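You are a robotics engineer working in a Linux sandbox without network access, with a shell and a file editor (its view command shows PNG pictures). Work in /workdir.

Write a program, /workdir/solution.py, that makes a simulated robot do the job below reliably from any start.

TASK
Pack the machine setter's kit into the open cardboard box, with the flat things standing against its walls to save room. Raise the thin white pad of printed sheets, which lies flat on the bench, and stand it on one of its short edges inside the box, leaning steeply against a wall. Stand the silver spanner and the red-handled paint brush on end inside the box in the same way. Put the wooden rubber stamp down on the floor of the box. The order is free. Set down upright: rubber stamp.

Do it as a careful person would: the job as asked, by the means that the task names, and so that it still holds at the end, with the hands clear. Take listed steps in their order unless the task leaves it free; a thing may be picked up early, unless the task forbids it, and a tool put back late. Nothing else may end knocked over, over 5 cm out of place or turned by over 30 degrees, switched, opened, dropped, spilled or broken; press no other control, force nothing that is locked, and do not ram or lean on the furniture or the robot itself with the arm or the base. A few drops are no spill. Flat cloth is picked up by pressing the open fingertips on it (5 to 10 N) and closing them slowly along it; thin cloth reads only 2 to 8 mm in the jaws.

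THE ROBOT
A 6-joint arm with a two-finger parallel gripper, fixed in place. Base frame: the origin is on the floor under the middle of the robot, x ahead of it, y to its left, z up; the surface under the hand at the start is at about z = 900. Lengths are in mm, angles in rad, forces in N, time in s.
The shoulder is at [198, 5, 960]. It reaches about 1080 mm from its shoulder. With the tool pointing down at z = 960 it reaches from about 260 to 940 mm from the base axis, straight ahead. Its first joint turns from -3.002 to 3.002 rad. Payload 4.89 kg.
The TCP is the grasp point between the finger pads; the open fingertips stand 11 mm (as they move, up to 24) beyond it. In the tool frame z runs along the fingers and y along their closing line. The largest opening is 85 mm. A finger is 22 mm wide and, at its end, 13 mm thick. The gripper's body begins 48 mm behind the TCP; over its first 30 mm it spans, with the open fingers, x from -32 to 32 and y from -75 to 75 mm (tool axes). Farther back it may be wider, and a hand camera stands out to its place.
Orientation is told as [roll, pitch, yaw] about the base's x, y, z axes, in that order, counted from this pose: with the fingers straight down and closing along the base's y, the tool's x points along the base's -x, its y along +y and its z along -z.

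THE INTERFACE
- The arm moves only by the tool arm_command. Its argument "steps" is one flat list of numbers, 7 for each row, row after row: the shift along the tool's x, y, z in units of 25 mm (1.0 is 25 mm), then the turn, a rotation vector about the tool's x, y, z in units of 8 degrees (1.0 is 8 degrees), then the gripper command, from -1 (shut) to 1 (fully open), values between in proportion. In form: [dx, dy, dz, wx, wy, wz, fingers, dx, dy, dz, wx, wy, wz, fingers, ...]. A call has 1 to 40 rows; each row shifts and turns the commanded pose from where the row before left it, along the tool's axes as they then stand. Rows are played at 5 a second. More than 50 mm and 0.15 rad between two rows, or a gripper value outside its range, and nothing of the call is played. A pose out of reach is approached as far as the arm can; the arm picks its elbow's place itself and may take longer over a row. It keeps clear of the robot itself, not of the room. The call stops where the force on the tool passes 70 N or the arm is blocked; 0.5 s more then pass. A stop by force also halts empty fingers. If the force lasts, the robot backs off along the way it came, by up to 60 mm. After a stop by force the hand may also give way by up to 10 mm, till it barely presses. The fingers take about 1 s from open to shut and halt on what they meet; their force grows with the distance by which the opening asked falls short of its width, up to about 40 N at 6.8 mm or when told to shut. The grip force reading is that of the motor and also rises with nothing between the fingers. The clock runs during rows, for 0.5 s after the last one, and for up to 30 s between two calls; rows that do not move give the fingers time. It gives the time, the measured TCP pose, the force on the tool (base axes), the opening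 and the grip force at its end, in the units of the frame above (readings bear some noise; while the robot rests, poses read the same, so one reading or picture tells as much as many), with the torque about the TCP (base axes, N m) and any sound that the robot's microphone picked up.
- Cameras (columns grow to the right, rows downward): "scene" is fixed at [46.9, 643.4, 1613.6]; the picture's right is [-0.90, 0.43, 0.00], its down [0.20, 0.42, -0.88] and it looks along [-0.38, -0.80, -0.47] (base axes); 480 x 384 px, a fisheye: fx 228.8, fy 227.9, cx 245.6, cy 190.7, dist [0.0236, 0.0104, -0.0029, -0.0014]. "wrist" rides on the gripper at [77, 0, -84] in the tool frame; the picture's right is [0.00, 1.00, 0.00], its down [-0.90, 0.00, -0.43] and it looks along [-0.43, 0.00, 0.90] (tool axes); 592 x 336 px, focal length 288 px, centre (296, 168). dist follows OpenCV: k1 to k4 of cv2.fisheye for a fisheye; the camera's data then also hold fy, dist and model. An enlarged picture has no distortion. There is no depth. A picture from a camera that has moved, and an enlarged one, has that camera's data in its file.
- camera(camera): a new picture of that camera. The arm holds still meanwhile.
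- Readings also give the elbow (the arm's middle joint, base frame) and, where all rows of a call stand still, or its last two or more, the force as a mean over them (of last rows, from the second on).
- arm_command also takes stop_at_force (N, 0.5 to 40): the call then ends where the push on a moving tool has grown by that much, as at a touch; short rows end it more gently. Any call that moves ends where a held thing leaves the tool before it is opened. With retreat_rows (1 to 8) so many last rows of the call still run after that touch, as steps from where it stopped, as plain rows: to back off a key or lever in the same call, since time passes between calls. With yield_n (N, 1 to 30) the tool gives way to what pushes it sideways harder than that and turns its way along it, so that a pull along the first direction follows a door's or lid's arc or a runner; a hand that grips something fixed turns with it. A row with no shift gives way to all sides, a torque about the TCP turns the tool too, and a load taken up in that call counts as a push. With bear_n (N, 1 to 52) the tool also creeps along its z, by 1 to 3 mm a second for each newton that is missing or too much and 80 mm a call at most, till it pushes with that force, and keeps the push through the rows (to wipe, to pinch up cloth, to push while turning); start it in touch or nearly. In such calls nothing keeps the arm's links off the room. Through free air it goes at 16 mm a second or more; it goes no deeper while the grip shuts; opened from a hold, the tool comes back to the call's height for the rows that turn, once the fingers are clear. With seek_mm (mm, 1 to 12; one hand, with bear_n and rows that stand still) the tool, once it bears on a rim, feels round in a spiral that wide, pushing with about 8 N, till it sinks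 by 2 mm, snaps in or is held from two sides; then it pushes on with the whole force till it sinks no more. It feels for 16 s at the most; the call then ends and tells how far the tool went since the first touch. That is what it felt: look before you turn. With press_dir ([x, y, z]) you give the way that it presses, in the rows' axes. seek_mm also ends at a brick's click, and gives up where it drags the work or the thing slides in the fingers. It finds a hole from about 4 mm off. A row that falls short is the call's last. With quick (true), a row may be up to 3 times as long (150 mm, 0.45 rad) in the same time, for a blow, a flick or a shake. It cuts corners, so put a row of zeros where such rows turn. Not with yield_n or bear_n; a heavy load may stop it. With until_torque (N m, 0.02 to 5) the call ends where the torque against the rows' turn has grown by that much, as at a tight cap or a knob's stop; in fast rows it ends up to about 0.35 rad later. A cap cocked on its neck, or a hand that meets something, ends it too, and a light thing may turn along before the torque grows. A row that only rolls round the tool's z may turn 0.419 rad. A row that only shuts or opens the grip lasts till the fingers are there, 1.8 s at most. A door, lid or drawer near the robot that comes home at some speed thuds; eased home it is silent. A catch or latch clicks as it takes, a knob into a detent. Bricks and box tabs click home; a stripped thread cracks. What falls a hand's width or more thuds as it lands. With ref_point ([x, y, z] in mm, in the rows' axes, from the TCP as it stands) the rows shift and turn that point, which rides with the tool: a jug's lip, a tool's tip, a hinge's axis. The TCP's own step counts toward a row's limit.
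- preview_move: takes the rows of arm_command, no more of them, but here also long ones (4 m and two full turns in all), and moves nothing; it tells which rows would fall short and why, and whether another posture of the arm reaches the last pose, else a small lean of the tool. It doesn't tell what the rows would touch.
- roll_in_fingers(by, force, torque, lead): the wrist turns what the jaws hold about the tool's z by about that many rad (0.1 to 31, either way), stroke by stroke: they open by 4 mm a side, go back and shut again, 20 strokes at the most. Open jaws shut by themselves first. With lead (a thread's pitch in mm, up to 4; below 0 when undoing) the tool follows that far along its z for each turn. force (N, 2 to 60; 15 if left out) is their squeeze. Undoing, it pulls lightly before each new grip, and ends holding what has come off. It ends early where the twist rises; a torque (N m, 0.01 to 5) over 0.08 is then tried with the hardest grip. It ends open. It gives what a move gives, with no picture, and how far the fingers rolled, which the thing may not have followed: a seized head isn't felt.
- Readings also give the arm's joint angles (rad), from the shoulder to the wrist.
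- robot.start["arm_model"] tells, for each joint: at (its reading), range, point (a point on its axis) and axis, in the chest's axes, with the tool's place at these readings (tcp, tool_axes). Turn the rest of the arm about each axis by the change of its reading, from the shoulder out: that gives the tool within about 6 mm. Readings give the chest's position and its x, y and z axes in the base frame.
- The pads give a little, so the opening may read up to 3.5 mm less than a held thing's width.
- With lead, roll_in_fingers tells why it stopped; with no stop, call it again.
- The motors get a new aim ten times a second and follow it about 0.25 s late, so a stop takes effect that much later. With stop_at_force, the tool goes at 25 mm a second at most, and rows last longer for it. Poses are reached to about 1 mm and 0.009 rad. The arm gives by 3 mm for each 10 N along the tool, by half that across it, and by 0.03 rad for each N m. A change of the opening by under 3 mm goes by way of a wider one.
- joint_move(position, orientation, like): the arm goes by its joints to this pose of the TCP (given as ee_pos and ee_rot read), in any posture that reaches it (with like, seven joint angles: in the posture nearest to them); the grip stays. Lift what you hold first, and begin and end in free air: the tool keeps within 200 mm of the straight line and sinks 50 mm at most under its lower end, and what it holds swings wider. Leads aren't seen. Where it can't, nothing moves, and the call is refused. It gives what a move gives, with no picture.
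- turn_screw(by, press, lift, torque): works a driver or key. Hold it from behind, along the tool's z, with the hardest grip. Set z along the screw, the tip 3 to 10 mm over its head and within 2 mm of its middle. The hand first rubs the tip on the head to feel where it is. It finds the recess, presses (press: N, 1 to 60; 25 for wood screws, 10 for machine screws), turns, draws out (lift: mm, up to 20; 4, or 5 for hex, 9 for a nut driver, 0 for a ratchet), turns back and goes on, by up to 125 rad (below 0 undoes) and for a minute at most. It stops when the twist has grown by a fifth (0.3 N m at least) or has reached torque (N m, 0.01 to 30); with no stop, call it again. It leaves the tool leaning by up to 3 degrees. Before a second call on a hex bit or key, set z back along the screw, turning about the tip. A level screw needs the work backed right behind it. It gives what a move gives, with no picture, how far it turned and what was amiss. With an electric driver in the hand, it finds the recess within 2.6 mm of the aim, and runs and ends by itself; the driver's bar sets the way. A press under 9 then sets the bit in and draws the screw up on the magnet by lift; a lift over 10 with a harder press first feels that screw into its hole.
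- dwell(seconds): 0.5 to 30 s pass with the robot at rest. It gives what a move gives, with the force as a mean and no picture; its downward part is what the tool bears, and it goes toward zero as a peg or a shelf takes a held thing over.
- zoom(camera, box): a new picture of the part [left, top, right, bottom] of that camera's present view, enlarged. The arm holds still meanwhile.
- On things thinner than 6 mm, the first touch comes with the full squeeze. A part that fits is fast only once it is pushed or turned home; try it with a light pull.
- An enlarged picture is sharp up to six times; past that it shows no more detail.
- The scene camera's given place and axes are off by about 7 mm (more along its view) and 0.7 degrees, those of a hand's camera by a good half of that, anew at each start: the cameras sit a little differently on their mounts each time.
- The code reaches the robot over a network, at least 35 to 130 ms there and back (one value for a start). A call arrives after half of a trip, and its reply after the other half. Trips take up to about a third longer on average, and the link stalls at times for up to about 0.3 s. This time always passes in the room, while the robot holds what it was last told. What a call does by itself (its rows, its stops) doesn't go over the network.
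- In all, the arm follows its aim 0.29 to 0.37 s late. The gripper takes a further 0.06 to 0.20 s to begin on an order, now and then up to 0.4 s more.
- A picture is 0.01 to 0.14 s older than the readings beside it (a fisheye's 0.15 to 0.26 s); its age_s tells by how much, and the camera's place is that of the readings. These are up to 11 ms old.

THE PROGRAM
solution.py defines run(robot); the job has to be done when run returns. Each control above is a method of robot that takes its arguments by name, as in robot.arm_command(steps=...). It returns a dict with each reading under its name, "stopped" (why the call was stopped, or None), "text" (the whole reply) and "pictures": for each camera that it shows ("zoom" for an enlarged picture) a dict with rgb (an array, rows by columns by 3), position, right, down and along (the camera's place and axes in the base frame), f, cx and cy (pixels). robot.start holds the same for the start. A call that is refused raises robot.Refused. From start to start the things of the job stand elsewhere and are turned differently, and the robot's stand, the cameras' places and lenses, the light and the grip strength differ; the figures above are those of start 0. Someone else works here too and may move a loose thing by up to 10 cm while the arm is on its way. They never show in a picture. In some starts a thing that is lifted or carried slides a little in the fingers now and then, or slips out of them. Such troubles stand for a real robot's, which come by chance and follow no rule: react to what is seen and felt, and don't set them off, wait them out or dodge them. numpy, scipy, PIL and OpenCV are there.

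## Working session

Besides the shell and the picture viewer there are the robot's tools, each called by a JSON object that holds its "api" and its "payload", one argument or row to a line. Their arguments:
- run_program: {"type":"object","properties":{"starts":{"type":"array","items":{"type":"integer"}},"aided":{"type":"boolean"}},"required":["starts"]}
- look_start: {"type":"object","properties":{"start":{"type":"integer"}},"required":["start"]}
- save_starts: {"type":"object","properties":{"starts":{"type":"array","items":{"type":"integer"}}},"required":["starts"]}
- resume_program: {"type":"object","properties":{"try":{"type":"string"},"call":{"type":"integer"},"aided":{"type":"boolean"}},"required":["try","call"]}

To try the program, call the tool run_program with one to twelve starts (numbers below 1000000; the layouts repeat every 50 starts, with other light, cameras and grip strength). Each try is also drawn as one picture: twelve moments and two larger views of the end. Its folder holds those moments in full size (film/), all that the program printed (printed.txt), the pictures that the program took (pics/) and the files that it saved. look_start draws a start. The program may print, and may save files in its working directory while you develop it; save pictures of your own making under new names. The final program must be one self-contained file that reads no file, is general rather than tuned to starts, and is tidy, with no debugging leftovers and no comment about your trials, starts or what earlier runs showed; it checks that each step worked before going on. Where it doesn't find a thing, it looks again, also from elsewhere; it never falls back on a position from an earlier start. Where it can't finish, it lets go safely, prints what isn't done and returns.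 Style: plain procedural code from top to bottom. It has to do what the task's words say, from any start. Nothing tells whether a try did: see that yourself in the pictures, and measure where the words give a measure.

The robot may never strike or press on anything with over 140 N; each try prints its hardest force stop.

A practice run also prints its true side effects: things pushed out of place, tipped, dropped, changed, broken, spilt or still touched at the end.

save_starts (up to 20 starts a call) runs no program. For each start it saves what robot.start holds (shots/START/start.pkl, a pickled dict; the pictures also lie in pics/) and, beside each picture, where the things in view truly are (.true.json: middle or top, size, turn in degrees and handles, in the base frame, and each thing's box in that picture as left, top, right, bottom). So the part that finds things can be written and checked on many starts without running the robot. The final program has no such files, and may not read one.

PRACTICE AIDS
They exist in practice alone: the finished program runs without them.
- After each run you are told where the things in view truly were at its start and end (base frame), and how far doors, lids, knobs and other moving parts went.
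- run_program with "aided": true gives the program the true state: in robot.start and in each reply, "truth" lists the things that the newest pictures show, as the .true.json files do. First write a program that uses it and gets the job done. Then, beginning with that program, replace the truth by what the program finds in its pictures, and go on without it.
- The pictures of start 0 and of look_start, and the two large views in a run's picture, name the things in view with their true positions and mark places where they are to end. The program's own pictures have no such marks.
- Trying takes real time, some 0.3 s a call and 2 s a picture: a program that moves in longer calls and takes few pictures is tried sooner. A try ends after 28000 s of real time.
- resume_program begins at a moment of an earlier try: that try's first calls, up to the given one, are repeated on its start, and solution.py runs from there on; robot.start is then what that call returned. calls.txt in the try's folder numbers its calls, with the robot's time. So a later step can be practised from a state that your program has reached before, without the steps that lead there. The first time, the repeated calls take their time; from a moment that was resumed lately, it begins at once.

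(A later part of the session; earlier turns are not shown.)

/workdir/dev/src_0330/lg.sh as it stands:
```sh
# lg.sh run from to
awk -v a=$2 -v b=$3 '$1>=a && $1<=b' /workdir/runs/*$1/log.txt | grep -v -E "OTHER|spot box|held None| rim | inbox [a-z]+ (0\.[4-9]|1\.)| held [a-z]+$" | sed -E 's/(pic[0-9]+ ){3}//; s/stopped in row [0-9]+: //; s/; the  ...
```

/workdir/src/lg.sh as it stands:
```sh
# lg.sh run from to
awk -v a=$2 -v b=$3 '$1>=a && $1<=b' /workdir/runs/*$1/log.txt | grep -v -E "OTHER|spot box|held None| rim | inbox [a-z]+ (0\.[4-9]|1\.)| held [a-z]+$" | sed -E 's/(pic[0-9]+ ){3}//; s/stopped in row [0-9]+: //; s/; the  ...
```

```bash
cd /workdir/src; sh mk.sh; cat mk.sh; cat x_dev.py; wc -l ../solution.py
```

```text
cd /workdir/src && cat a_head.py b_pics.py c_find.py c_grip.py c_hbox.py d_*.py > core.py && (cat core.py; echo; echo 'def log(*a): pass') > lib.py && cat core.py ${1:-x_dev.py} > ../solution.py && python -m py_compile ../solution.py


# ---- development wrapper
import pickle, time, traceback
NAMES={"pad of moulding recipe sheets":"pad","open cardboard box":"box","carton":"floor","spanner":"spanner","paint brush":"brush","rubber stamp":"stamp"}
DEV=SimpleNamespace(views=[],truth={},lines=[],others={},n=0,t0=0,ev=[],rest={})
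def tp(t): return np.array(t.get('centre',t.get('top')),float)
def take_truth(truth,where):
    tr={}
    for t in truth or []:
        k=NAMES.get(t['name'])
        if k:
            old=DEV.truth.get(k); DEV.truth[k]=t; tr[k]=t
            if old is not None and k!=job.held and k!='floor' and np.linalg.norm(tp(t)-tp(old))>2.5: log('MOVED',k,tp(old),old.get('yaw'),'->',tp(t),t.get('yaw'),'tilt',t.get('tilt'),where)
        else:
            L=DEV.others.setdefault(t['name'],[]); p=tp(t) if ('centre' in t or 'top' in t) else None
            if p is not None and all(np.linalg.norm(p-q)>4 for q in L):
                if job.reply['t']>60 and L: log('OTHER',t['name'],p,'tilt',t.get('tilt'),'nearest',min(np.linalg.norm(p-q) for q in L),where)
                L.append(p)
    return tr
def snap():
    r=job.robot.camera(camera="wrist"); v=view_of(r["pictures"]["wrist"]); v.truth=r.get('truth'); v.width=job.width
    v.n=len(DEV.views); DEV.views.append(v); v.held=job.held; v.grip=getattr(job,'grip',None); v.box=getattr(job,'box',None); v.things=dict(job.things); v.packed=list(job.packed)
    v.tr=take_truth(v.truth,f'pic{v.n}')
    return v
def fmt(a):
    if isinstance(a,SimpleNamespace):
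        s=f'pic{a.n}'
        t=a.tr.get(a.held)
        if t:
            T=a.tool@a.grip; tl=np.degrees(np.arccos(T[2,2]))
            s+=f" inhand {within(a.tool,tp(t)).round(1)} model {a.grip[:3,3].round(1)} tilt {t.get('tilt')} model {tl:.0f}"
        return s
    if isinstance(a,np.ndarray): return str(a.round(1)) if a.shape!=(4,4) else f'[{a[0,3]:.1f} {a[1,3]:.1f} {a[2,3]:.1f} y{np.degrees(yaw_of(a)):.1f}]'
    if isinstance(a,(float,np.floating)): return f'{a:.2f}'
    return str(a)
def log(*a):
    s=' '.join(fmt(x) for x in a)
    if a[0] in('spot','inbox','deep') and a[3] is not None:
        t=DEV.truth.get('floor' if a[1]=='box' else a[1]); m=180 if a[1] in('box','stamp') else 360
        if t: s+=f" err {within(flat_pose(*tp(t),t['yaw']*DEG),a[3][:3,3])[:2].round(1)} {(np.degrees(yaw_of(a[3]))-t['yaw']+m/2)%m-m/2:.1f} tilt {t.get('tilt')}"
        if t and a[0]!='spot': s+=f" my {np.degrees(np.arccos(a[3][2,2])):.0f} dz {a[3][2,3]-tp(t)[2]:.0f}"
        s+=f' pic{len(DEV.views)-1}'
    if a[0]=='held': DEV.t0=job.reply['t']
    if a[0] in('move','over','setback'): s+=f' call{DEV.n}'; pickle.dump(state(),open(f'state{DEV.n}.pkl','wb'))
    DEV.lines.append(f"{job.reply['t']:6.1f} {s}")
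class Spy:
    def __init__(s,r): s.r=r; s.start=r.start; s.Refused=r.Refused
    def __getattr__(s,k):
        def f(**kw):
            DEV.n+=1; r=getattr(s.r,k)(**kw)
            if k=='arm_command':
                st=r.get('stopped'); snd=[v for kk,v in r.items() if 'sound' in kk and v]
                if 'out of reach' in r['text']: st=r['text'][:200]
                if (st and not('stop_at_force' in kw and 'as was asked' in st)) or snd:
                    DEV.lines.append(f"{r['t']:6.1f} call{DEV.n} STOP {str(st)[:110]} {snd} rows {len(kw['steps'])//7} p {r['ee_pos']} w {r['grip_width']} held {job.held} since {r['t']-DEV.t0:.1f}")
                t=[t for t in r.get('truth') or [] if job.held and NAMES.get(t['name'])==job.held]
                if t:
                    p=within(pose(r['ee_pos'],Rotation.from_euler("xyz",r["ee_rot"]).as_matrix()@TOOL_DOWN),tp(t[0]))
                    old=DEV.rest.get(DEV.t0,job.grip[:3,3] if 0 else p); DEV.rest[DEV.t0]=p
                    if np.linalg.norm(p-old)>2.5: DEV.lines.append(f"{r['t']:6.1f} call{DEV.n} SLIP {job.held} {old.round(1)} -> {p.round(1)} w {r['grip_width']} tilt {t[0]['tilt']} since {r['t']-DEV.t0:.1f} z {r['ee_pos'][2]}")
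            return r
        return f
def state(): return {k:v for k,v in job.__dict__.items() if k not in('robot','reply','dbg')}
def packed_view(v):
    d=dict(v.__dict__); d['rgb']=cv2.imencode('.jpg',v.rgb,[cv2.IMWRITE_JPEG_QUALITY,97,cv2.IMWRITE_JPEG_SAMPLING_FACTOR,cv2.IMWRITE_JPEG_SAMPLING_FACTOR_444])[1]; d['free']=cv2.imencode('.png',v.free)[1]
    return SimpleNamespace(**d)
_run=run
def run(robot):
    t0=time.process_time(); robot=Spy(robot)
    try: _run(robot)
    except Exception: log('CRASH',traceback.format_exc())
    log('cpu',time.process_time()-t0)
    end={k:(t.get('tilt'),t.get('foot_top_z')) for k,t in DEV.truth.items() if k in SIZE}
    log('TRUE',end)
    open('log.txt','w').write('\n'.join(DEV.lines)+'\n')
    pickle.dump(dict(views=[packed_view(v) for v in DEV.views],job=state()),open('dump.pkl','wb'))
    for l in DEV.lines:
        if 'CRASH' in l or 'setback' in l: print(l[-200:])
    print(len(job.packed),'packed')
2412 ../solution.py
```

{"api": "run_program", "payload": {
  "starts": [167,198,203,206,165,166,168,169,170,171,172,173],
  "aided": true
}}

```text
start 167: the program ran to its end; ended at 683 s after 202 calls; force stops 0; side effects: none; picture: runs/039_start167/film.png
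truly, at the start (base frame, mm): pad of moulding recipe sheets middle [521.0, -27.0, 903.0], turned 133.0 degrees; open cardboard box middle [253.0, -406.0, 1000.0], turned -44.0 degrees; spanner middle [879.0, 231.0, 904.0], turned 77.0 degrees; paint brush middle [773.0, -104.0, 908.0], turned -27.0 degrees
truly, at the end (base frame, mm): pad of moulding recipe sheets middle [369.0, -498.0, 978.0], turned -44.0 degrees; open cardboard box middle [282.0, -435.0, 1000.0], turned -44.0 degrees; spanner middle [208.0, -361.0, 990.0], turned -44.0 degrees; paint brush middle [267.0, -514.0, 1013.0], turned 47.0 degrees; rubber stamp middle [285.0, -433.0, 945.0], turned -25.0 degrees; plastic cup middle [516.0, -346.0, 953.0], turned -150.0 degrees
truly, parts that move: tester ram slides from 0 (shut) to 58 (open) mm: 0 at the start, 0 to 0 on the way, 0 at the end; kitchen scale tare button slides from 0 (shut) to 2 (open) mm: -0 at the start, -0 to -0 on the way, -0 at the end; green test key slides from 0 (shut) to 3 (open) mm: -0 at the start, -0 to -0 on the way, -0 at the end; yellow reset key slides from 0 (shut) to 3 (open) mm: -0 at the start, -0 to -0 on the way, -0 at the end; blue find part key slides from 0 (shut) to 3 (open) mm: -0 at the start, -0 to -0 on the way, -0 at the end; green belt on key slides from 0 (shut) to 3 (open) mm: -0 at the start, -0 to -0 on the way, -0 at the end; black forward key slides from 0 (shut) to 3 (open) mm: -0 at the start, -0 to -0 on the way, -0 at the end; red belt off key slides from 0 (shut) to 3 (open) mm: -0 at the start, -0 to -0 on the way, -0 at the end
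 344.0 setback brush the brush slipped out of the fingers call93
 596.2 setback spanner the spanner slipped out of the fingers call175
4 packed

start 198: the program ran to its end; ended at 536 s after 173 calls; force stops 0; side effects: none; picture: runs/039_start198/film.png
truly, at the start (base frame, mm): pad of moulding recipe sheets middle [595.0, -127.0, 903.0], turned -111.0 degrees; open cardboard box middle [429.0, -475.0, 1000.0], turned -44.0 degrees; spanner middle [991.0, 259.0, 904.0], turned 136.0 degrees; paint brush middle [752.0, -233.0, 908.0], turned -147.0 degrees; carton top [429.0, -472.0, 906.0], turned -44.0 degrees
truly, at the end (base frame, mm): pad of moulding recipe sheets middle [353.0, -399.0, 977.0], turned -44.0 degrees; open cardboard box middle [429.0, -475.0, 1000.0], turned -44.0 degrees; spanner middle [480.0, -417.0, 991.0], turned -135.0 degrees; paint brush middle [503.0, -538.0, 1013.0], turned 133.0 degrees; rubber stamp middle [431.0, -478.0, 945.0], turned 137.0 degrees; plastic cup middle [688.0, -422.0, 953.0], turned -150.0 degrees
truly, parts that move: tester ram slides from 0 (shut) to 58 (open) mm: 0 at the start, 0 to 0 on the way, 0 at the end; green test key slides from 0 (shut) to 3 (open) mm: -0 at the start, -0 to -0 on the way, -0 at the end; black forward key slides from 0 (shut) to 3 (open) mm: -0 at the start, -0 to -0 on the way, -0 at the end; blue find part key slides from 0 (shut) to 3 (open) mm: -0 at the start, -0 to -0 on the way, -0 at the end; feed handwheel turns from 0 (shut) to 360 (open) degrees: -0 at the start, -0 to -0 on the way, -0 at the end; green belt on key slides from 0 (shut) to 3 (open) mm: -0 at the start, -0 to -0 on the way, -0 at the end; red belt off key slides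 from 0 (shut) to 3 (open) mm: -0 at the start, -0 to -0 on the way, -0 at the end; red emergency stop button slides from 0 (shut) to 6 (open) mm: 0 at the start, 0 to 0 on the way, 0 at the end
4 packed

start 203: the program ran to its end; ended at 450 s after 152 calls; force stops 0; side effects: none; picture: runs/039_start203/film.png
truly, at the start (base frame, mm): pad of moulding recipe sheets middle [572.0, -300.0, 903.0], turned 26.0 degrees; open cardboard box middle [450.0, -531.0, 1000.0], turned 121.0 degrees; spanner middle [988.0, 198.0, 904.0], turned 89.0 degrees; paint brush middle [880.0, -90.0, 908.0], turned -41.0 degrees; rubber stamp middle [67.0, -803.0, 939.0], turned 179.0 degrees
truly, at the end (base frame, mm): pad of moulding recipe sheets middle [389.0, -441.0, 978.0], turned -59.0 degrees; open cardboard box middle [448.0, -529.0, 1000.0], turned 121.0 degrees; spanner middle [381.0, -569.0, 991.0], turned 30.0 degrees; paint brush middle [500.0, -616.0, 1013.0], turned 124.0 degrees; rubber stamp middle [447.0, -533.0, 945.0], turned -60.0 degrees; green belt on key middle [539.0, -751.0, 952.0], slid to -0.0 (shut 0.0, open 3.0); plastic cup middle [697.0, -456.0, 953.0], turned -150.0 degrees; red belt off key middle [504.0, -786.0, 952.0], slid to -0.0 (shut 0.0, open 3.0); red main switch middle [658.0, -735.0, 957.0], turned to 0.0 degrees (shut -90.0, open 0.0); red emergency stop button middle [566.0, -827.0, 968.0], slid to 0.0 (shut 0.0, open 6.0); black mode switch middle [750.0, -643.0, 957.0], turned to 0.0 degrees (shut 0.0, open 60.0); feed handwheel middle [402.0, -889.0, 1000.0], turned to -0.0 degrees (shut 0.0, open 360.0)
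truly, parts that move: tester ram slides from 0 (shut) to 58 (open) mm: 0 at the start, 0 to 0 on the way, 0 at the end; kitchen scale tare button slides from 0 (shut) to 2 (open) mm: -0 at the start, -0 to -0 on the way, -0 at the end; green test key slides from 0 (shut) to 3 (open) mm: -0 at the start, -0 to -0 on the way, -0 at the end; white back key slides from 0 (shut) to 3 (open) mm: -0 at the start, -0 to -0 on the way, -0 at the end; black forward key slides from 0 (shut) to 3 (open) mm: -0 at the start, -0 to -0 on the way, -0 at the end; green belt on key slides from 0 (shut) to 3 (open) mm: -0 at the start, -0 to -0 on the way, -0 at the end; yellow reset key slides from 0 (shut) to 3 (open) mm: -0 at the start, -0 to -0 on the way, -0 at the end; feed handwheel turns from 0 (shut) to 360 (open) degrees: -0 at the start, -0 to -0 on the way, -0 at the end
4 packed

start 206: the program ran to its end; ended at 474 s after 157 calls; force stops 0; side effects: none; picture: runs/039_start206/film.png
truly, at the start (base frame, mm): pad of moulding recipe sheets middle [555.0, -111.0, 903.0], turned 90.0 degrees; open cardboard box middle [320.0, -383.0, 1000.0], turned 132.0 degrees; spanner middle [985.0, 280.0, 904.0], turned 107.0 degrees; paint brush middle [731.0, 84.0, 908.0], turned 163.0 degrees; rubber stamp middle [25.0, -760.0, 939.0], turned 23.0 degrees; carton top [320.0, -386.0, 906.0], turned 132.0 degrees
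truly, at the end (base frame, mm): pad of moulding recipe sheets middle [393.0, -465.0, 978.0], turned -48.0 degrees; open cardboard box middle [321.0, -383.0, 1000.0], turned 132.0 degrees; spanner middle [265.0, -439.0, 991.0], turned 45.0 degrees; paint brush middle [256.0, -315.0, 1012.0], turned -49.0 degrees; rubber stamp middle [323.0, -385.0, 945.0], turned 115.0 degrees
truly, parts that move: tester ram slides from 0 (shut) to 58 (open) mm: 0 at the start, 0 to 0 on the way, 0 at the end; kitchen scale tare button slides from 0 (shut) to 2 (open) mm: -0 at the start, -0 to -0 on the way, -0 at the end; green test key slides from 0 (shut) to 3 (open) mm: -0 at the start, -0 to -0 on the way, -0 at the end; blue air valve turns from 0 (shut) to 90 (open) degrees: 0 at the start, 0 to 0 on the way, 0 at the end; blue find part key slides from 0 (shut) to 3 (open) mm: -0 at the start, -0 to -0 on the way, -0 at the end; feed handwheel turns from 0 (shut) to 360 (open) degrees: -0 at the start, -0 to -0 on the way, -0 at the end; red belt off key slides from 0 (shut) to 3 (open) mm: -0 at the start, -0 to -0 on the way, -0 at the end; green belt on key slides from 0 (shut) to 3 (open) mm: -0 at the start, -0 to -0 on the way, -0 at the end
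4 packed

start 165: the program ran to its end; ended at 403 s after 132 calls; force stops 0; side effects: none; picture: runs/039_start165/film.png
truly, at the start (base frame, mm): pad of moulding recipe sheets middle [667.0, -117.0, 903.0], turned -14.0 degrees; open cardboard box middle [451.0, -413.0, 1000.0], turned -44.0 degrees; spanner middle [946.0, 132.0, 904.0], turned -146.0 degrees; paint brush middle [653.0, 112.0, 908.0], turned -127.0 degrees; rubber stamp middle [-3.0, -627.0, 939.0], turned 19.0 degrees
truly, at the end (base frame, mm): pad of moulding recipe sheets middle [369.0, -332.0, 978.0], turned -44.0 degrees; open cardboard box middle [446.0, -411.0, 1000.0], turned -44.0 degrees; spanner middle [498.0, -355.0, 990.0], turned -135.0 degrees; paint brush middle [399.0, -457.0, 1013.0], turned 45.0 degrees; rubber stamp middle [418.0, -380.0, 945.0], turned -27.0 degrees; carton top [447.0, -408.0, 906.0], turned -44.0 degrees; plastic cup middle [681.0, -370.0, 953.0], turned -150.0 degrees; black forward key middle [634.0, -514.0, 952.0], slid to -0.0 (shut 0.0, open 3.0); blue find part key middle [599.0, -549.0, 952.0], slid to -0.0 (shut 0.0, open 3.0); white back key middle [670.0, -479.0, 952.0], slid to -0.0 (shut 0.0, open 3.0); yellow reset key middle [564.0, -585.0, 952.0], slid to -0.0 (shut 0.0, open 3.0)
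truly, parts that move: tester ram slides from 0 (shut) to 58 (open) mm: 0 at the start, 0 to 0 on the way, 0 at the end; green test key slides from 0 (shut) to 3 (open) mm: -0 at the start, -0 to -0 on the way, -0 at the end; kitchen scale tare button slides from 0 (shut) to 2 (open) mm: -0 at the start, -0 to -0 on the way, -0 at the end; blue air valve turns from 0 (shut) to 90 (open) degrees: 0 at the start, 0 to 0 on the way, 0 at the end; feed handwheel turns from 0 (shut) to 360 (open) degrees: -0 at the start, -0 to -0 on the way, -0 at the end; red belt off key slides from 0 (shut) to 3 (open) mm: -0 at the start, -0 to -0 on the way, -0 at the end; green belt on key slides from 0 (shut) to 3 (open) mm: -0 at the start, -0 to -0 on the way, -0 at the end; red emergency stop button slides from 0 (shut) to 6 (open) mm: 0 at the start, 0 to 0 on the way, 0 at the end
4 packed

start 166: the program ran to its end; ended at 781 s after 236 calls; force stops 0; side effects: none; picture: runs/039_start166/film.png
truly, at the start (base frame, mm): pad of moulding recipe sheets middle [444.0, -175.0, 903.0], turned 133.0 degrees; open cardboard box middle [380.0, -456.0, 1000.0], turned 133.0 degrees; spanner middle [866.0, 138.0, 904.0], turned 98.0 degrees; paint brush middle [684.0, -66.0, 908.0], turned 167.0 degrees; rubber stamp middle [29.0, -708.0, 939.0], turned -124.0 degrees; carton top [379.0, -460.0, 906.0], turned 133.0 degrees; cup lid middle [252.0, -683.0, 1004.0], turned -130.0 degrees; plastic cup middle [252.0, -683.0, 953.0], turned -130.0 degrees
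truly, at the end (base frame, mm): pad of moulding recipe sheets middle [302.0, -380.0, 978.0], turned 133.0 degrees; open cardboard box middle [379.0, -452.0, 1000.0], turned 133.0 degrees; spanner middle [434.0, -576.0, 977.0], turned 42.0 degrees; paint brush middle [429.0, -408.0, 1013.0], turned -136.0 degrees; rubber stamp middle [378.0, -460.0, 945.0], turned -47.0 degrees; cup lid middle [252.0, -683.0, 1004.0], turned -130.0 degrees
truly, parts that move: tester ram slides from 0 (shut) to 58 (open) mm: 0 at the start, 0 to 0 on the way, 0 at the end; kitchen scale tare button slides from 0 (shut) to 2 (open) mm: -0 at the start, -0 to -0 on the way, -0 at the end; blue air valve turns from 0 (shut) to 90 (open) degrees: 0 at the start, 0 to 0 on the way, 0 at the end; green test key slides from 0 (shut) to 3 (open) mm: -0 at the start, -0 to -0 on the way, -0 at the end; green belt on key slides from 0 (shut) to 3 (open) mm: -0 at the start, -0 to -0 on the way, -0 at the end; feed handwheel turns from 0 (shut) to 360 (open) degrees: -0 at the start, -0 to -0 on the way, -0 at the end; red belt off key slides from 0 (shut) to 3 (open) mm: -0 at the start, -0 to -0 on the way, -0 at the end; red emergency stop button slides from 0 (shut) to 6 (open) mm: 0 at the start, 0 to 0 on the way, 0 at the end
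Not done: the spanner is not packed (the hand has no room to take the spanner).
  97.9 setback stamp the stamp slipped out of the fingers call36
 230.7 setback stamp the stamp slipped out of the fingers call69
 352.9 setback brush the brush slipped out of the fingers call109
 539.5 setback spanner the spanner slipped out of the fingers call173
 598.5 setback spanner the spanner slipped out of the fingers call191
 616.0 setback spanner the hand has no room to take the spanner call202
 659.9 setback spanner the hand has no room to take the spanner call213
 704.9 setback spanner the hand has no room to take the spanner call224
 749.0 setback spanner the hand has no room to take the spanner call235
3 packed

start 168: the program ran to its end; ended at 630 s after 214 calls; force stops 0; side effects: none; picture: runs/039_start168/film.png
truly, at the start (base frame, mm): pad of moulding recipe sheets middle [469.0, 267.0, 903.0], turned 1.0 degrees; open cardboard box middle [578.0, -161.0, 1000.0], turned 176.0 degrees; spanner middle [543.0, 731.0, 904.0], turned -173.0 degrees; paint brush middle [509.0, 547.0, 908.0], turned 21.0 degrees; rubber stamp middle [445.0, -497.0, 939.0], turned -86.0 degrees
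truly, at the end (base frame, mm): pad of moulding recipe sheets middle [470.0, -159.0, 978.0], turned -4.0 degrees; open cardboard box middle [576.0, -161.0, 1000.0], turned 176.0 degrees; spanner middle [480.0, -147.0, 989.0], turned -2.0 degrees; paint brush middle [678.0, -169.0, 1013.0], turned 176.0 degrees; rubber stamp middle [578.0, -168.0, 945.0], turned 173.0 degrees; cup lid middle [710.0, -351.0, 1004.0], turned -85.0 degrees; plastic cup middle [710.0, -351.0, 953.0], turned -85.0 degrees
truly, parts that move: tester ram slides from 0 (shut) to 58 (open) mm: 0 at the start, 0 to 0 on the way, 0 at the end; kitchen scale tare button slides from 0 (shut) to 2 (open) mm: -0 at the start, -0 to -0 on the way, -0 at the end; green test key slides from 0 (shut) to 3 (open) mm: -0 at the start, -0 to -0 on the way, -0 at the end; feed handwheel turns from 0 (shut) to 360 (open) degrees: -0 at the start, -0 to -0 on the way, -0 at the end; red emergency stop button slides from 0 (shut) to 6 (open) mm: 0 at the start, 0 to 0 on the way, 0 at the end; red main switch turns from -90 (shut) to 0 (open) degrees: 0 at the start, 0 to 0 on the way, 0 at the end; black mode switch turns from 0 (shut) to 60 (open) degrees: 0 at the start, 0 to 0 on the way, 0 at the end; top drawer slides from 0 (shut) to 360 (open) mm: 0 at the start, 0 to 0 on the way, 0 at the end
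 158.2 setback brush the brush slipped out of the fingers call60
 336.2 setback pad the pad slipped out of the fingers call119
 516.9 setback spanner the spanner slipped out of the fingers call175
 557.4 setback spanner the spanner slipped out of the fingers call189
4 packed

start 169: the program ran to its end; ended at 419 s after 141 calls; force stops 0; side effects: none; picture: runs/039_start169/film.png
truly, at the start (base frame, mm): pad of moulding recipe sheets middle [533.0, -180.0, 903.0], turned 174.0 degrees; open cardboard box middle [381.0, -468.0, 1000.0], turned -59.0 degrees; spanner middle [984.0, 153.0, 904.0], turned -97.0 degrees; paint brush middle [741.0, -11.0, 908.0], turned -20.0 degrees; rubber stamp middle [37.0, -684.0, 939.0], turned 43.0 degrees; carton top [383.0, -464.0, 906.0], turned -59.0 degrees
truly, at the end (base frame, mm): pad of moulding recipe sheets middle [326.0, -375.0, 978.0], turned 121.0 degrees; open cardboard box middle [381.0, -468.0, 1000.0], turned -59.0 degrees; spanner middle [438.0, -555.0, 991.0], turned 125.0 degrees; paint brush middle [460.0, -455.0, 1014.0], turned -148.0 degrees; rubber stamp middle [374.0, -452.0, 945.0], turned -59.0 degrees; carton top [383.0, -465.0, 906.0], turned -59.0 degrees; plastic cup middle [604.0, -363.0, 953.0], turned -150.0 degrees; cup lid middle [250.0, -682.0, 1004.0], turned -130.0 degrees; blue find part key middle [599.0, -620.0, 952.0], slid to -0.0 (shut 0.0, open 3.0)
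truly, parts that move: tester ram slides from 0 (shut) to 58 (open) mm: 0 at the start, 0 to 0 on the way, 0 at the end; kitchen scale tare button slides from 0 (shut) to 2 (open) mm: -0 at the start, -0 to -0 on the way, -0 at the end; blue air valve turns from 0 (shut) to 90 (open) degrees: 0 at the start, 0 to 0 on the way, 0 at the end; green test key slides from 0 (shut) to 3 (open) mm: -0 at the start, -0 to -0 on the way, -0 at the end; green belt on key slides from 0 (shut) to 3 (open) mm: -0 at the start, -0 to -0 on the way, -0 at the end; yellow reset key slides from 0 (shut) to 3 (open) mm: -0 at the start, -0 to -0 on the way, -0 at the end; red belt off key slides from 0 (shut) to 3 (open) mm: -0 at the start, -0 to -0 on the way, -0 at the end; feed handwheel turns from 0 (shut) to 360 (open) degrees: -0 at the start, -0 to -0 on the way, -0 at the end
4 packed

start 170: the program ran to its end; ended at 504 s after 167 calls; force stops 0; side effects: none; picture: runs/039_start170/film.png
truly, at the start (base frame, mm): pad of moulding recipe sheets middle [602.0, -134.0, 903.0], turned -171.0 degrees; open cardboard box middle [408.0, -382.0, 1000.0], turned -39.0 degrees; spanner middle [1017.0, 166.0, 904.0], turned 86.0 degrees; paint brush middle [861.0, -62.0, 908.0], turned -163.0 degrees; rubber stamp middle [287.0, -617.0, 939.0], turned 46.0 degrees; carton top [408.0, -378.0, 906.0], turned -39.0 degrees
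truly, at the end (base frame, mm): pad of moulding recipe sheets middle [322.0, -313.0, 978.0], turned 141.0 degrees; open cardboard box middle [407.0, -381.0, 1000.0], turned -39.0 degrees; spanner middle [358.0, -433.0, 991.0], turned 47.0 degrees; paint brush middle [481.0, -444.0, 1013.0], turned 143.0 degrees; rubber stamp middle [408.0, -377.0, 945.0], turned -20.0 degrees; carton top [407.0, -378.0, 906.0], turned -39.0 degrees
truly, parts that move: tester ram slides from 0 (shut) to 58 (open) mm: 0 at the start, 0 to 0 on the way, 0 at the end; green test key slides from 0 (shut) to 3 (open) mm: -0 at the start, -0 to -0 on the way, -0 at the end; black forward key slides from 0 (shut) to 3 (open) mm: -0 at the start, -0 to -0 on the way, -0 at the end; blue find part key slides from 0 (shut) to 3 (open) mm: -0 at the start, -0 to -0 on the way, -0 at the end; green belt on key slides from 0 (shut) to 3 (open) mm: -0 at the start, -0 to -0 on the way, -0 at the end; red belt off key slides from 0 (shut) to 3 (open) mm: -0 at the start, -0 to -0 on the way, -0 at the end; feed handwheel turns from 0 (shut) to 360 (open) degrees: -0 at the start, -0 to -0 on the way, -0 at the end; yellow reset key slides from 0 (shut) to 3 (open) mm: -0 at the start, -0 to -0 on the way, -0 at the end
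4 packed

start 171: the program ran to its end; ended at 654 s after 209 calls; force stops 0; side effects: stamp tipped; picture: runs/039_start171/film.png
truly, at the start (base frame, mm): pad of moulding recipe sheets middle [582.0, -139.0, 903.0], turned 118.0 degrees; open cardboard box middle [451.0, -568.0, 1000.0], turned -42.0 degrees; spanner middle [874.0, -15.0, 904.0], turned -144.0 degrees; paint brush middle [751.0, -97.0, 908.0], turned -45.0 degrees; rubber stamp middle [105.0, -856.0, 939.0], turned -129.0 degrees; carton top [451.0, -564.0, 906.0], turned -42.0 degrees
truly, at the end (base frame, mm): open cardboard box middle [447.0, -564.0, 1000.0], turned -42.0 degrees; rubber stamp middle [207.0, -839.0, 916.0], turned 133.0 degrees; cup lid middle [295.0, -780.0, 1004.0], turned -130.0 degrees; plastic cup middle [295.0, -780.0, 953.0], turned -130.0 degrees; plastic cup middle [264.0, -858.0, 953.0], turned -130.0 degrees; feed handwheel middle [402.0, -889.0, 1000.0], turned to -0.0 degrees (shut 0.0, open 360.0); ink pad middle [90.0, -985.0, 908.0], turned -135.0 degrees; red emergency stop button middle [566.0, -827.0, 968.0], slid to 0.0 (shut 0.0, open 6.0)
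truly, parts that move: tester ram slides from 0 (shut) to 58 (open) mm: 0 at the start, 0 to 0 on the way, 0 at the end; kitchen scale tare button slides from 0 (shut) to 2 (open) mm: -0 at the start, -0 to -0 on the way, -0 at the end; green test key slides from 0 (shut) to 3 (open) mm: -0 at the start, -0 to -0 on the way, -0 at the end; white back key slides from 0 (shut) to 3 (open) mm: -0 at the start, -0 to -0 on the way, -0 at the end; black forward key slides from 0 (shut) to 3 (open) mm: -0 at the start, -0 to -0 on the way, -0 at the end; feed handwheel turns from 0 (shut) to 360 (open) degrees: -0 at the start, -0 to -0 on the way, -0 at the end; red emergency stop button slides from 0 (shut) to 6 (open) mm: 0 at the start, 0 to 0 on the way, 0 at the end; red belt off key slides from 0 (shut) to 3 (open) mm: -0 at the start, -0 to -0 on the way, -0 at the end
Not done: the stamp is not packed (the hand has no room to take the stamp).
 108.2 setback stamp the stamp slipped out of the fingers call38
 142.0 setback stamp the hand has no room to take the stamp call46
 360.1 setback pad the pad slipped out of the fingers call115
 520.3 setback spanner the spanner slipped out of the fingers call165
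 561.7 setback spanner the spanner slipped out of the fingers call178
 644.2 setback stamp the hand has no room to take the stamp call205
 649.8 setback stamp the hand has no room to take the stamp call207
 654.1 setback stamp the hand has no room to take the stamp call209
3 packed

start 172: the program ran to its end; ended at 520 s after 156 calls; force stops 0; side effects: none; picture: runs/039_start172/film.png
truly, at the start (base frame, mm): pad of moulding recipe sheets middle [555.0, -49.0, 903.0], turned -1.0 degrees; open cardboard box middle [328.0, -353.0, 1000.0], turned 148.0 degrees; spanner middle [832.0, 173.0, 904.0], turned -30.0 degrees; paint brush middle [662.0, 68.0, 908.0], turned -56.0 degrees; rubber stamp middle [77.0, -556.0, 939.0], turned -47.0 degrees; carton top [328.0, -356.0, 906.0], turned 148.0 degrees
truly, at the end (base frame, mm): pad of moulding recipe sheets middle [420.0, -410.0, 978.0], turned 148.0 degrees; open cardboard box middle [328.0, -353.0, 1000.0], turned 148.0 degrees; spanner middle [285.0, -419.0, 991.0], turned 58.0 degrees; paint brush middle [239.0, -298.0, 1015.0], turned -33.0 degrees; rubber stamp middle [328.0, -356.0, 945.0], turned 144.0 degrees; carton top [328.0, -356.0, 906.0], turned 148.0 degrees
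truly, parts that move: tester ram slides from 0 (shut) to 58 (open) mm: 0 at the start, 0 to 0 on the way, 0 at the end; kitchen scale tare button slides from 0 (shut) to 2 (open) mm: -0 at the start, -0 to -0 on the way, -0 at the end; blue air valve turns from 0 (shut) to 90 (open) degrees: 0 at the start, 0 to 0 on the way, 0 at the end; green test key slides from 0 (shut) to 3 (open) mm: -0 at the start, -0 to -0 on the way, -0 at the end; green belt on key slides from 0 (shut) to 3 (open) mm: -0 at the start, -0 to -0 on the way, -0 at the end; yellow reset key slides from 0 (shut) to 3 (open) mm: -0 at the start, -0 to -0 on the way, -0 at the end; red belt off key slides from 0 (shut) to 3 (open) mm: -0 at the start, -0 to -0 on the way, -0 at the end; blue find part key slides from 0 (shut) to 3 (open) mm: -0 at the start, -0 to -0 on the way, -0 at the end
 153.6 setback brush the brush slipped out of the fingers call50
 214.8 setback brush the brush slipped out of the fingers call69
 395.5 setback spanner the spanner slipped out of the fingers call121
4 packed

start 173: the program ran to its end; ended at 441 s after 144 calls; force stops 0; side effects: none; picture: runs/039_start173/film.png
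truly, at the start (base frame, mm): pad of moulding recipe sheets middle [426.0, 265.0, 903.0], turned 98.0 degrees; open cardboard box middle [508.0, -14.0, 1000.0], turned -21.0 degrees; spanner middle [400.0, 902.0, 904.0], turned 112.0 degrees; paint brush middle [560.0, 394.0, 908.0], turned 83.0 degrees; rubber stamp middle [420.0, -569.0, 939.0], turned -138.0 degrees
truly, at the end (base frame, mm): pad of moulding recipe sheets middle [398.0, 6.0, 978.0], turned 159.0 degrees; open cardboard box middle [508.0, -14.0, 1000.0], turned -21.0 degrees; spanner middle [535.0, 59.0, 991.0], turned -118.0 degrees; paint brush middle [518.0, -93.0, 1014.0], turned 69.0 degrees; rubber stamp middle [503.0, -8.0, 945.0], turned -21.0 degrees; plastic cup middle [647.0, 220.0, 953.0], turned -105.0 degrees; cup lid middle [622.0, -255.0, 1004.0], turned -85.0 degrees
truly, parts that move: yellow reset key slides from 0 (shut) to 3 (open) mm: -0 at the start, -0 to -0 on the way, -0 at the end; blue find part key slides from 0 (shut) to 3 (open) mm: -0 at the start, -0 to -0 on the way, -0 at the end; tester ram slides from 0 (shut) to 58 (open) mm: 0 at the start, 0 to 0 on the way, 0 at the end; kitchen scale tare button slides from 0 (shut) to 2 (open) mm: -0 at the start, -0 to -0 on the way, -0 at the end; green test key slides from 0 (shut) to 3 (open) mm: -0 at the start, -0 to -0 on the way, -0 at the end; blue air valve turns from 0 (shut) to 90 (open) degrees: 0 at the start, 0 to 0 on the way, 0 at the end; feed handwheel turns from 0 (shut) to 360 (open) degrees: -0 at the start, -0 to -0 on the way, -0 at the end; green belt on key slides from 0 (shut) to 3 (open) mm: -0 at the start, -0 to -0 on the way, -0 at the end
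 345.0 setback pad the pad slipped out of the fingers call111
4 packed
```

```bash
cd /workdir/src; python st.py 039; sh lg.sh 039_start166 500 800 | cut -c1-200
```

```text
039_start165 402.8 st:ta br:ta pa:sl pa:pi sp:sh sp:ta  pad: 75 906 1050 spanner: 74 905 1075 brush: 74 904 1121 stamp: 0 906 984
     144.3 call49 SLIP brush [41.9 -0.4 71.9] -> [23.3 -0.3 83.6] w 30.7 tilt 22 since 3.4 z 991.7
     144.3 grip 0.86 [22.8  0.2 -0.4 -1.6] 65.07 pic16 inhand [23.3 -0.3 83.6] model [45.8  1.5 64.2] tilt 22 model 0
     157.6 call51 SLIP brush [23.3 -0.3 83.6] -> [18.3 -0.4 86.3] w 30.7 tilt 78 since 16.7 z 1318.2
     157.6 grip 0.77 [ 4.3  0.5 -3.3  1.1] 14.10 pic17 inhand [18.3 -0.4 86.3] model [25.2  1.4 78.8] tilt 78 model 76
     253.0 rim [87.9 27.4]
     357.2 grip 0.83 [10.2  1.7  0.8 -2.5] 25.66 pic30 inhand [18.2 -0.9 61.6] model [23.8  0.6 55.1] tilt 10 model 0
     372.4 call119 SLIP spanner [18.2 -0.9 61.6] -> [16.  -0.5 62.9] w 12.7 tilt 78 since 18.6 z 1279.7
039_start166 781.0 st:ta st:sh st:sh st:sh st:ta br:ta br:ta pa:sl pa:pi sp:ta sp:ta sp:No sp:No sp:No sp:No  pad: 106 906 1050 spanner: 96 900 1054 brush: 75 904 1122 stamp: 0 906 984
     97.9 call36 STOP the held thing left the tool rows 40 p [362.5, -445.2, 1026.1] w 0.0 held stamp since 19.6
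     97.9 call36 SLIP stamp [-9.1  0.3 17.9] -> [-53.8  65.4  88.8] w 0.0 tilt 89 since 19.6 z 1026.1
     97.9 setback stamp the stamp slipped out of the fingers call36
     183.0 call55 SLIP stamp [-29.9  -1.1   4.3] -> [-30.3   0.1   7.2] w 61.9 tilt 91 since 25.0 z 975.3
     230.7 call69 STOP the held thing left the tool rows 20 p [603.6, -157.9, 1010.5] w 0.0 held stamp since 18.9
     230.7 call69 SLIP stamp [-17.3  -0.1  30. ] -> [-119.5    6.9    1.4] w 0.0 tilt 89 since 18.9 z 1010.5
     230.7 setback stamp the stamp slipped out of the fingers call69
     352.9 call109 STOP the held thing left the tool rows 5 p [753.2, -81.3, 945.3] w 0.0 held brush since 2.5
     352.9 call109 SLIP brush [38.9 -0.9 66.9] -> [36.4 -1.2 71.4] w 0.0 tilt 0 since 2.5 z 945.3
     352.9 setback brush the brush slipped out of the fingers call109
     377.4 call121 SLIP brush [47.7 -0.5 64.5] -> [30.  -1.4 79. ] w 30.4 tilt 22 since 3.1 z 991.1
     377.4 grip 0.78 [23.6  0.9  0.6  0.3] 67.14 pic29 inhand [30.  -1.4 79. ] model [50.5  0.1 56.9] tilt 22 model 1
     390.8 call123 SLIP brush [30.  -1.4 79. ] -> [11.3 -1.2 86. ] w 29.9 tilt 88 since 16.5 z 1318.4
     390.8 grip 0.67 [14.6  0.6 -5.2 -0.4] 42.10 pic30 inhand [11.3 -1.2 86. ] model [32.2 -1.2 75.2] tilt 88 model 76
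     399.0 rim [47.5 96.3 92.1]
     406.2 floor True 7.70
     406.2 grip 0.71 [ 0.1  0.8 -9.7  0.1] 10.15 pic33 inhand [11.1 -1.4 86.7] model [17.9 -0.3 84.1] tilt 75 model 76
     539.5 call173 STOP the held thing left the tool rows 5 p [873.6, 79.2, 993.4] w 0.2 held spanner since 3.6
     539.5 call173 SLIP spanner [23.4  0.2 57.5] -> [-29.5  -1.6  99.4] w 0.2 tilt 1 since 3.6 z 993.4
     539.5 setback spanner the spanner slipped out of the fingers call173
     570.2 grip 0.94 [7.2 0.8 0.4 0.6] 18.41 pic44 inhand [21.1 -0.4 61.3] model [24.7  0.5 56. ] tilt 7 model 0
     598.5 call191 STOP the held thing left the tool rows 27 p [437.2, -519.2, 1131.2] w 0.1 held spanner since 31.4
     598.5 call191 SLIP spanner [19.8 -0.8 61.5] -> [ 20.3 -43.1 157.3] w 0.1 tilt 96 since 31.4 z 1131.2
     598.5 setback spanner the spanner slipped out of the fingers call191
     616.0 setback spanner the hand has no room to take the spanner call202
     659.9 setback spanner the hand has no room to take the spanner call213
     704.9 setback spanner the hand has no room to take the spanner call224
     749.0 setback spanner the hand has no room to take the spanner call235
039_start167 683.0 st:No bo:sh st:sh st:sh st:sh st:ta br:ta br:sh br:ta pa:sl pa:pi sp:ta sp:ta  pad: 106 906 1050 spanner: 74 905 1075 brush: 75 905 1122 stamp: 0 906 984
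     143.6 call41 STOP the arm was blocked (forearm on something outside); the commanded pose is now the measured  [] rows 15 p [118.4, -947.9, 1002.5] w 62.0 held None since 
     158.7 call49 STOP the arm was blocked (forearm on something outside); the commanded pose is now the measured o [] rows 11 p [117.4, -947.0, 1000.9] w 39.4 held None since
     158.7 shut 39.40 32.00
     206.8 call60 SLIP stamp [-16.6  -0.1  28.9] -> [-14.5  -2.9  28.4] w 30.8 tilt 47 since 29.0 z 1020.0
     344.0 call93 STOP the held thing left the tool rows 40 p [579.4, -70.6, 1113.1] w 0.1 held brush since 19.9
     344.0 call93 SLIP brush [46.3 -1.  65.4] -> [-29.3  45.5 238.2] w 0.1 tilt 0 since 19.9 z 1113.1
     344.0 setback brush the brush slipped out of the fingers call93
     374.6 call106 SLIP brush [-27.    0.5  13.9] -> [-27.5   0.2  16.6] w 50.6 tilt 3 since 7.9 z 1025.7
     526.5 call155 SLIP pad [-1.9  0.3 74.4] -> [-0.2  0.2 77.2] w 5.9 tilt 98 since 21.8 z 1278.5
     596.2 call175 STOP the held thing left the tool rows 34 p [814.8, 14.5, 1006.7] w 0.1 held spanner since 13.0
     596.2 call175 SLIP spanner [23.2  0.  57.1] -> [ 81.7 -11.5 180.7] w 0.1 tilt 1 since 13.0 z 1006.7
     596.2 setback spanner the spanner slipped out of the fingers call175
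     647.2 call189 SLIP spanner [20.3 -1.6 53.5] -> [18.5 -0.4 56. ] w 12.6 tilt 81 since 25.1 z 1269.9
     647.2 grip 0.65 [ 4.7  0.5  0.3 -0. ] 11.40 pic44 inhand [18.5 -0.4 56. ] model [21.5 -0.7 53. ] tilt 81 model 76
039_start168 629.9 st:ta br:ta br:ta br:ta pa:sl pa:pi pa:sl pa:pi sp:sh sp:ta sp:ta sp:ta  pad: 106 906 1050 spanner: 71 905 1073 brush: 76 905 1122 stamp: 0 906 984
     158.2 call60 STOP the held thing left the tool rows 5 p [433.1, 521.2, 991.9] w 0.0 held brush since 3.7
     158.2 call60 SLIP brush [47.2  2.3 65.6] -> [ -0.7  -1.2 112.4] w 0.0 tilt 0 since 3.7 z 991.9
     158.2 setback brush the brush slipped out of the fingers call60
     181.8 shut 0.00 27.34
     186.9 spot brush 0.48 [533.9 479.9 908.5 y3.9] err [ 2.  19.3] -14.1 tilt 0 pic23
     229.5 call86 SLIP brush [48.9  0.4 67.5] -> [44.4  0.5 71.9] w 30.6 tilt 80 since 21.6 z 1319.4
     229.5 grip 0.86 [3.2 0.2 2.  0.5] 9.79 pic27 inhand [44.4  0.5 71.9] model [46.   0.1 64.7] tilt 80 model 76
     336.2 call119 STOP the held thing left the tool rows 40 p [539.4, 225.9, 1131.2] w 0.3 held pad since 18.7
     336.2 call119 SLIP pad [-0.4 -0.4 78. ] -> [143.9  32.7 174.5] w 0.3 tilt 0 since 18.7 z 1131.2
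     336.2 setback pad the pad slipped out of the fingers call119
     516.9 call175 STOP the held thing left the tool rows 5 p [576.1, 604.0, 993.9] w 0.0 held spanner since 3.8
     516.9 call175 SLIP spanner [23.5  0.4 55.1] -> [-29.3  -0.6 100.1] w 0.0 tilt 1 since 3.8 z 993.9
     516.9 setback spanner the spanner slipped out of the fingers call175
     557.4 call189 STOP the held thing left the tool rows 33 p [592.7, 497.4, 1043.2] w 0.0 held spanner since 13.6
     557.4 call189 SLIP spanner [25.9 -0.5 53. ] -> [ 43.7  80.8 163.8] w 0.0 tilt 1 since 13.6 z 1043.2
     557.4 setback spanner the spanner slipped out of the fingers call189
039_start169 418.8 st:ta br:ta pa:sl pa:pi sp:sl sp:sl sp:ta  pad: 107 906 1049 spanner: 77 905 1077 brush: 76 905 1122 stamp: 0 906 984
     148.7 grip 0.80 [-0.1 -2.8  3.3 -1.6] 9.28 pic17 inhand [48.7  3.1 66.9] model [46.2  1.8 65. ] tilt 0 model 0
     165.0 call54 SLIP brush [48.5  2.2 66.6] -> [41.7  3.3 72.7] w 30.8 tilt 82 since 19.4 z 1321.6
     165.0 grip 0.90 [ 5.2 -2.6 -2.8  0.1] 16.26 pic18 inhand [41.7  3.3 72.7] model [48.6  5.  67. ] tilt 82 model 76
039_start170 503.5 st:ta br:sh br:sh br:ta pa:sl pa:pi sp:sl sp:sl sp:ta  pad: 106 906 1050 spanner: 75 905 1076 brush: 75 904 1121 stamp: 0 906 984
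     135.7 touch 9.46
     140.0 spot brush 0.62 [902.6 2.0 908.5 y-163.8] err [19.2  3.5] -0.8 tilt 0 pic19
     336.1 rim [29.8 88. ]
     383.2 spot spanner 0.56 [1003.9 179.0 904.5 y-95.1] err [12.1 14. ] 178.9 tilt 1 pic35
     390.8 spot spanner 0.31 [1016.6 160.7 904.5 y-96.0] err [-5.3  0. ] 178.0 tilt 1 pic36
     417.8 spot spanner 0.56 [1003.4 178.7 904.5 y-94.4] err [11.7 14.5] 179.6 tilt 1 pic39
     427.5 spot spanner 0.31 [960.4 214.3 904.5 y-146.3] err [16.4 47. ] 137.7 tilt 1 pic40
     503.5 inbox spanner 0.32 [358.0 -433.8 992.1 y49.7] err [-0.6 -0.6] 2.7 tilt 75 my 78 dz 1 pic47
039_start171 654.1 st:ta st:sh st:No br:ta pa:sl pa:pi pa:sl pa:pi pa:sl pa:pi sp:sh sp:sh sp:ta st:No st:No st:No  pad: 75 906 1051 spanner: 76 905 1076 brush: 77 905 1123 stamp: 89 899 932
     32.7 spot box 0.50 [450.6 -561.7 1100.0 y-41.5] err [-1.8  1.4] 0.5 tilt None pic13
     108.2 call38 STOP the held thing left the tool rows 40 p [47.2, -827.3, 1106.1] w 0.0 held stamp since 24.0
     108.2 call38 SLIP stamp [-3.3 -0.2 21.7] -> [179.9 -50.4 164. ] w 0.0 tilt 89 since 24.0 z 1106.1
     108.2 setback stamp the stamp slipped out of the fingers call38
     118.0 spot stamp 0.78 [195.1 -855.2 939.0 y132.0] err [-3.8 19.7] -1.0 tilt 89 pic16
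     142.0 setback stamp the hand has no room to take the stamp call46
     175.7 grip 0.77 [-4.8 -0.7 -3.1  0.5] 14.77 pic20 inhand [50.4  0.8 69. ] model [49.4 -0.3 67.3] tilt 0 model 0
     192.6 call59 SLIP brush [50.4  0.8 69. ] -> [47.3  1.1 73.3] w 30.8 tilt 68 since 20.1 z 1295.3
     194.9 grip 0.85 [ 6.3 -0.5  0.1  1.2] 18.26 pic21 inhand [46.9  1.2 73. ] model [50.6  0.3 61. ] tilt 85 model 76
     272.9 shut 0.20 6
     360.1 call115 STOP the held thing left the tool rows 28 p [423.5, -451.5, 1275.8] w 0.0 held pad since 18.3
     360.1 call115 SLIP pad [-0.2 -0.5 73.4] -> [ 152.8 -107.8  375. ] w 0.0 tilt 0 since 18.3 z 1275.8
     360.1 setback pad the pad slipped out of the fingers call115
     468.7 call148 SLIP pad [ 2.1 -0.9 77.1] -> [ 2.4 -0.2 81.6] w 5.8 tilt 82 since 19.9 z 1278.9
     480.4 floor True 7.23
     520.3 call165 STOP the held thing left the tool rows 5 p [874.0, -14.8, 991.7] w 0.0 held spanner since 3.3
     520.3 call165 SLIP spanner [ 1.9 -0.8 20.7] -> [-0.4 -4.4 87.7] w 0.0 tilt 1 since 3.3 z 991.7
     520.3 setback spanner the spanner slipped out of the fingers call165
     561.7 call178 STOP the held thing left the tool rows 14 p [852.4, -28.7, 1031.6] w 0.0 held spanner since 14.2
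     561.7 call178 SLIP spanner [ 2.1 -0.9 21.3] -> [-24.5 -32.  127.5] w 0.0 tilt 1 since 14.2 z 1031.6
     561.7 setback spanner the spanner slipped out of the fingers call178
     644.2 setback stamp the hand has no room to take the stamp call205
     649.8 setback stamp the hand has no room to take the stamp call207
     654.1 setback stamp the hand has no room to take the stamp call209
039_start172 520.2 st:ta br:ta br:ta pa:sl pa:pi sp:ta sp:ta  pad: 107 906 1049 spanner: 104 906 1076 brush: 79 905 1124 stamp: 0 906 984
     153.6 call50 STOP the held thing left the tool rows 4 p [616.9, 137.2, 941.1] w 0.0 held brush since 2.2
     153.6 setback brush the brush slipped out of the fingers call50
     214.8 call69 STOP the held thing left the tool rows 26 p [249.2, -305.5, 1134.9] w 0.0 held brush since 39.2
     214.8 call69 SLIP brush [49.2  0.5 68.5] -> [ 55.7  -0.3 107. ] w 0.0 tilt 79 since 39.2 z 1134.9
     214.8 setback brush the brush slipped out of the fingers call69
     321.7 call101 SLIP pad [-0.1 -0.2 76.1] -> [ 1.3  0.  78.8] w 6.0 tilt 98 since 19.9 z 1277.1
     381.3 call119 SLIP spanner [24.2 -0.2 57.2] -> [20.7 -0.9 60.3] w 12.7 tilt 6 since 3.3 z 993.1
     381.3 grip 0.75 [6.6 0.9 0.9 0.2] 16.45 pic33 inhand [20.7 -0.9 60.3] model [22.5 -0.3 54.5] tilt 6 model 0
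     395.5 call121 STOP the held thing left the tool rows 32 p [381.7, -322.8, 1279.1] w 0.1 held spanner since 17.5
     395.5 call121 SLIP spanner [20.7 -0.9 60.3] -> [-105.2  -66.7  449.1] w 0.1 tilt 179 since 17.5 z 1279.1
     395.5 setback spanner the spanner slipped out of the fingers call121
     494.2 rim [41.4 97.  90.4]
039_start173 440.4 st:ta br:sh br:ta pa:sl pa:pi sp:ta  pad: 106 906 1050 spanner: 76 905 1076 brush: 77 905 1123 stamp: 0 906 984
     234.4 call80 SLIP brush [48.2  2.2 68.3] -> [45.7  2.1 69.5] w 30.5 tilt 77 since 30.4 z 1225.2
     337.0 call109 SLIP pad [ 0.8  0.2 75.5] -> [ 5.  -0.3 76.7] w 5.8 tilt 98 since 27.5 z 1277.9
     345.0 call111 STOP the held thing left the tool rows 40 p [428.5, 19.4, 1116.4] w 0.0 held pad since 35.5
     345.0 call111 SLIP pad [ 5.  -0.3 76.7] -> [ 23.1  21.8 138.8] w 0.0 tilt 106 since 35.5 z 1116.4
     345.0 setback pad the pad slipped out of the fingers call111
039_start198 535.9 st:sh st:ta br:sh br:ta pa:sl pa:pi sp:sl sp:sh sp:ta  pad: 107 906 1049 spanner: 75 905 1076 brush: 75 904 1122 stamp: 0 906 984
     411.1 touch -4.96
     417.7 spot spanner 0.00 None
039_start203 450.3 st:ta br:ta pa:sl pa:pi sp:sl sp:sl sp:ta  pad: 106 906 1050 spanner: 76 905 1076 brush: 75 904 1122 stamp: 0 906 984
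     32.9 spot box 0.53 [447.5 -533.1 1100.0 y-58.5] err [ 1.  -0.1] 0.5 tilt None pic13
     327.5 spot spanner 0.54 [980.8 197.2 904.5 y85.7] err [-0.9  7.1] -3.3 tilt 1 pic31
     355.1 spot spanner 0.54 [961.5 175.4 904.5 y82.5] err [-1.1  7.5] -3.5 tilt 1 pic34
     433.2 inbox spanner 0.28 [378.2 -570.0 990.1 y29.2] err [-2.9  0.6] -0.8 tilt 76 my 72 dz -1 pic41
039_start206 474.0 st:ta br:sh br:ta pa:sl pa:sl pa:pi sp:sl sp:ta  pad: 106 906 1050 spanner: 76 905 1077 brush: 73 904 1120 stamp: 0 906 984
     32.9 spot box 0.71 [326.7 -395.6 1100.0 y-48.8] err [-11.6   1.4] -0.8 tilt None pic12
     190.3 grip 0.69 [ 2.6  2.3 -2.5  0.2] 11.16 pic19 inhand [48.2 -2.6 56.1] model [50.4  0.2 57.7] tilt 0 model 0
     384.7 spot spanner 0.52 [976.8 285.3 904.5 y103.0] err [7.4 6.3] -4.0 tilt 1 pic35
 500 floor True 2.13
 511 MOVED pad [ 314. -389. 1203.] 129.00 -> [ 302. -379. 978.] 133.00 tilt 106 pic40
 511 MOVED box [ 382. -454. 1000.] 133.00 -> [ 380. -452. 1000.] 133.00 tilt 0 pic40
 511 MOVED stamp [ 380. -462. 945.] -47.00 -> [ 378. -460. 945.] -47.00 tilt 0 pic40
 511 move spanner take call164
 522 spot spanner 1.01 [866.1 136.7 904.5 y97.5] err [-1.3 0.1] -0.5 tilt 1 pic41
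 532 touch 0.21
 535 shut 12.70 12.60
 539 call173 STOP the held thing left the tool [] rows 5 p [873.6, 79.2, 993.4] w 0.2 held spanner since 3.6
 539 call173 SLIP spanner [23.4 0.2 57.5] -> [-29.5 -1.6 99.4] w 0.2 tilt 1 since 3.6 z 993.4
 539 setback spanner the spanner slipped out of the fingers call173
 544 MOVED spanner [866. 138. 904.] 98.00 -> [865. 131. 904.] 98.00 tilt 1 pic42
 544 spot spanner 0.78 [865.3 129.0 904.5 y96.5] err [-2. -0.] -1.5 tilt 1 pic42
 544 move spanner take call176
 553 spot spanner 1.00 [864.7 129.4 904.5 y97.5] err [-1.5 0.5] -0.5 tilt 1 pic43
 563 touch 0.03
 567 shut 12.70 12.60
 570 grip 0.94 [7.2 0.8 0.4 0.6] 18.41 pic44 inhand [21.1 -0.4 61.3] model [24.7 0.5 56. ] tilt 7 model 0
 586 over pic45 inhand [20. -0.9 60.7] model [20.7 -1.2 59.7] tilt 77 model 76 call188
 586 grip 0.74 [-0.5 1.2 -3.6 0.1] 4.86 pic45 inhand [20. -0.9 60.7] model [20.7 -1.2 59.7] tilt 77 model 76
 593 grip 0.71 [ 0.6 0.9 -0.8 0.1] 2.02 pic46 inhand [19.8 -0.8 61.5] model [20.7 -1.2 59.7] tilt 77 model 76
 598 call191 STOP the held thing left the tool [] rows 27 p [437.2, -519.2, 1131.2] w 0.1 held spanner since 31.4
 598 call191 SLIP spanner [19.8 -0.8 61.5] -> [ 20.3 -43.1 157.3] w 0.1 tilt 96 since 31.4 z 1131.2
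 598 setback spanner the spanner slipped out of the fingers call191
 604 MOVED spanner [ 442. -523. 1115.] 133.00 -> [ 434. -576. 977.] 42.00 tilt 96 pic47
 616 deep spanner 0.61 [435.8 -575.0 984.8 y44.1] pic51 err [ 2. -0.5] 2.1 tilt 96 my 69 dz 8 pic51
 616 move spanner None call202
 616 setback spanner the hand has no room to take the spanner call202
 659 deep spanner 0.62 [435.9 -575.0 985.8 y44.3] pic56 err [ 2.1 -0.6] 2.3 tilt 96 my 72 dz 9 pic56
 659 move spanner None call213
 659 setback spanner the hand has no room to take the spanner call213
 704 deep spanner 0.59 [434.8 -575.0 985.9 y44.4] pic61 err [1.2 0.2] 2.4 tilt 96 my 70 dz 9 pic61
 704 move spanner None call224
 704 setback spanner the hand has no room to take the spanner call224
 749 deep spanner 0.52 [433.0 -573.6 986.5 y46.0] pic66 err [0.9 2.4] 4.0 tilt 96 my 50 dz 10 pic66
 749 move spanner None call235
 749 setback spanner the hand has no room to take the spanner call235
 781 END {'pad', 'stamp', 'brush'}
 781 cpu 352.68
 781 TRUE {'pad': (106, [906.0, 1050.0]), 'spanner': (96, [900.0, 1054.0]), 'brush': (75, [904.0, 1122.0]), 'stamp': (0, [906.0, 9
```

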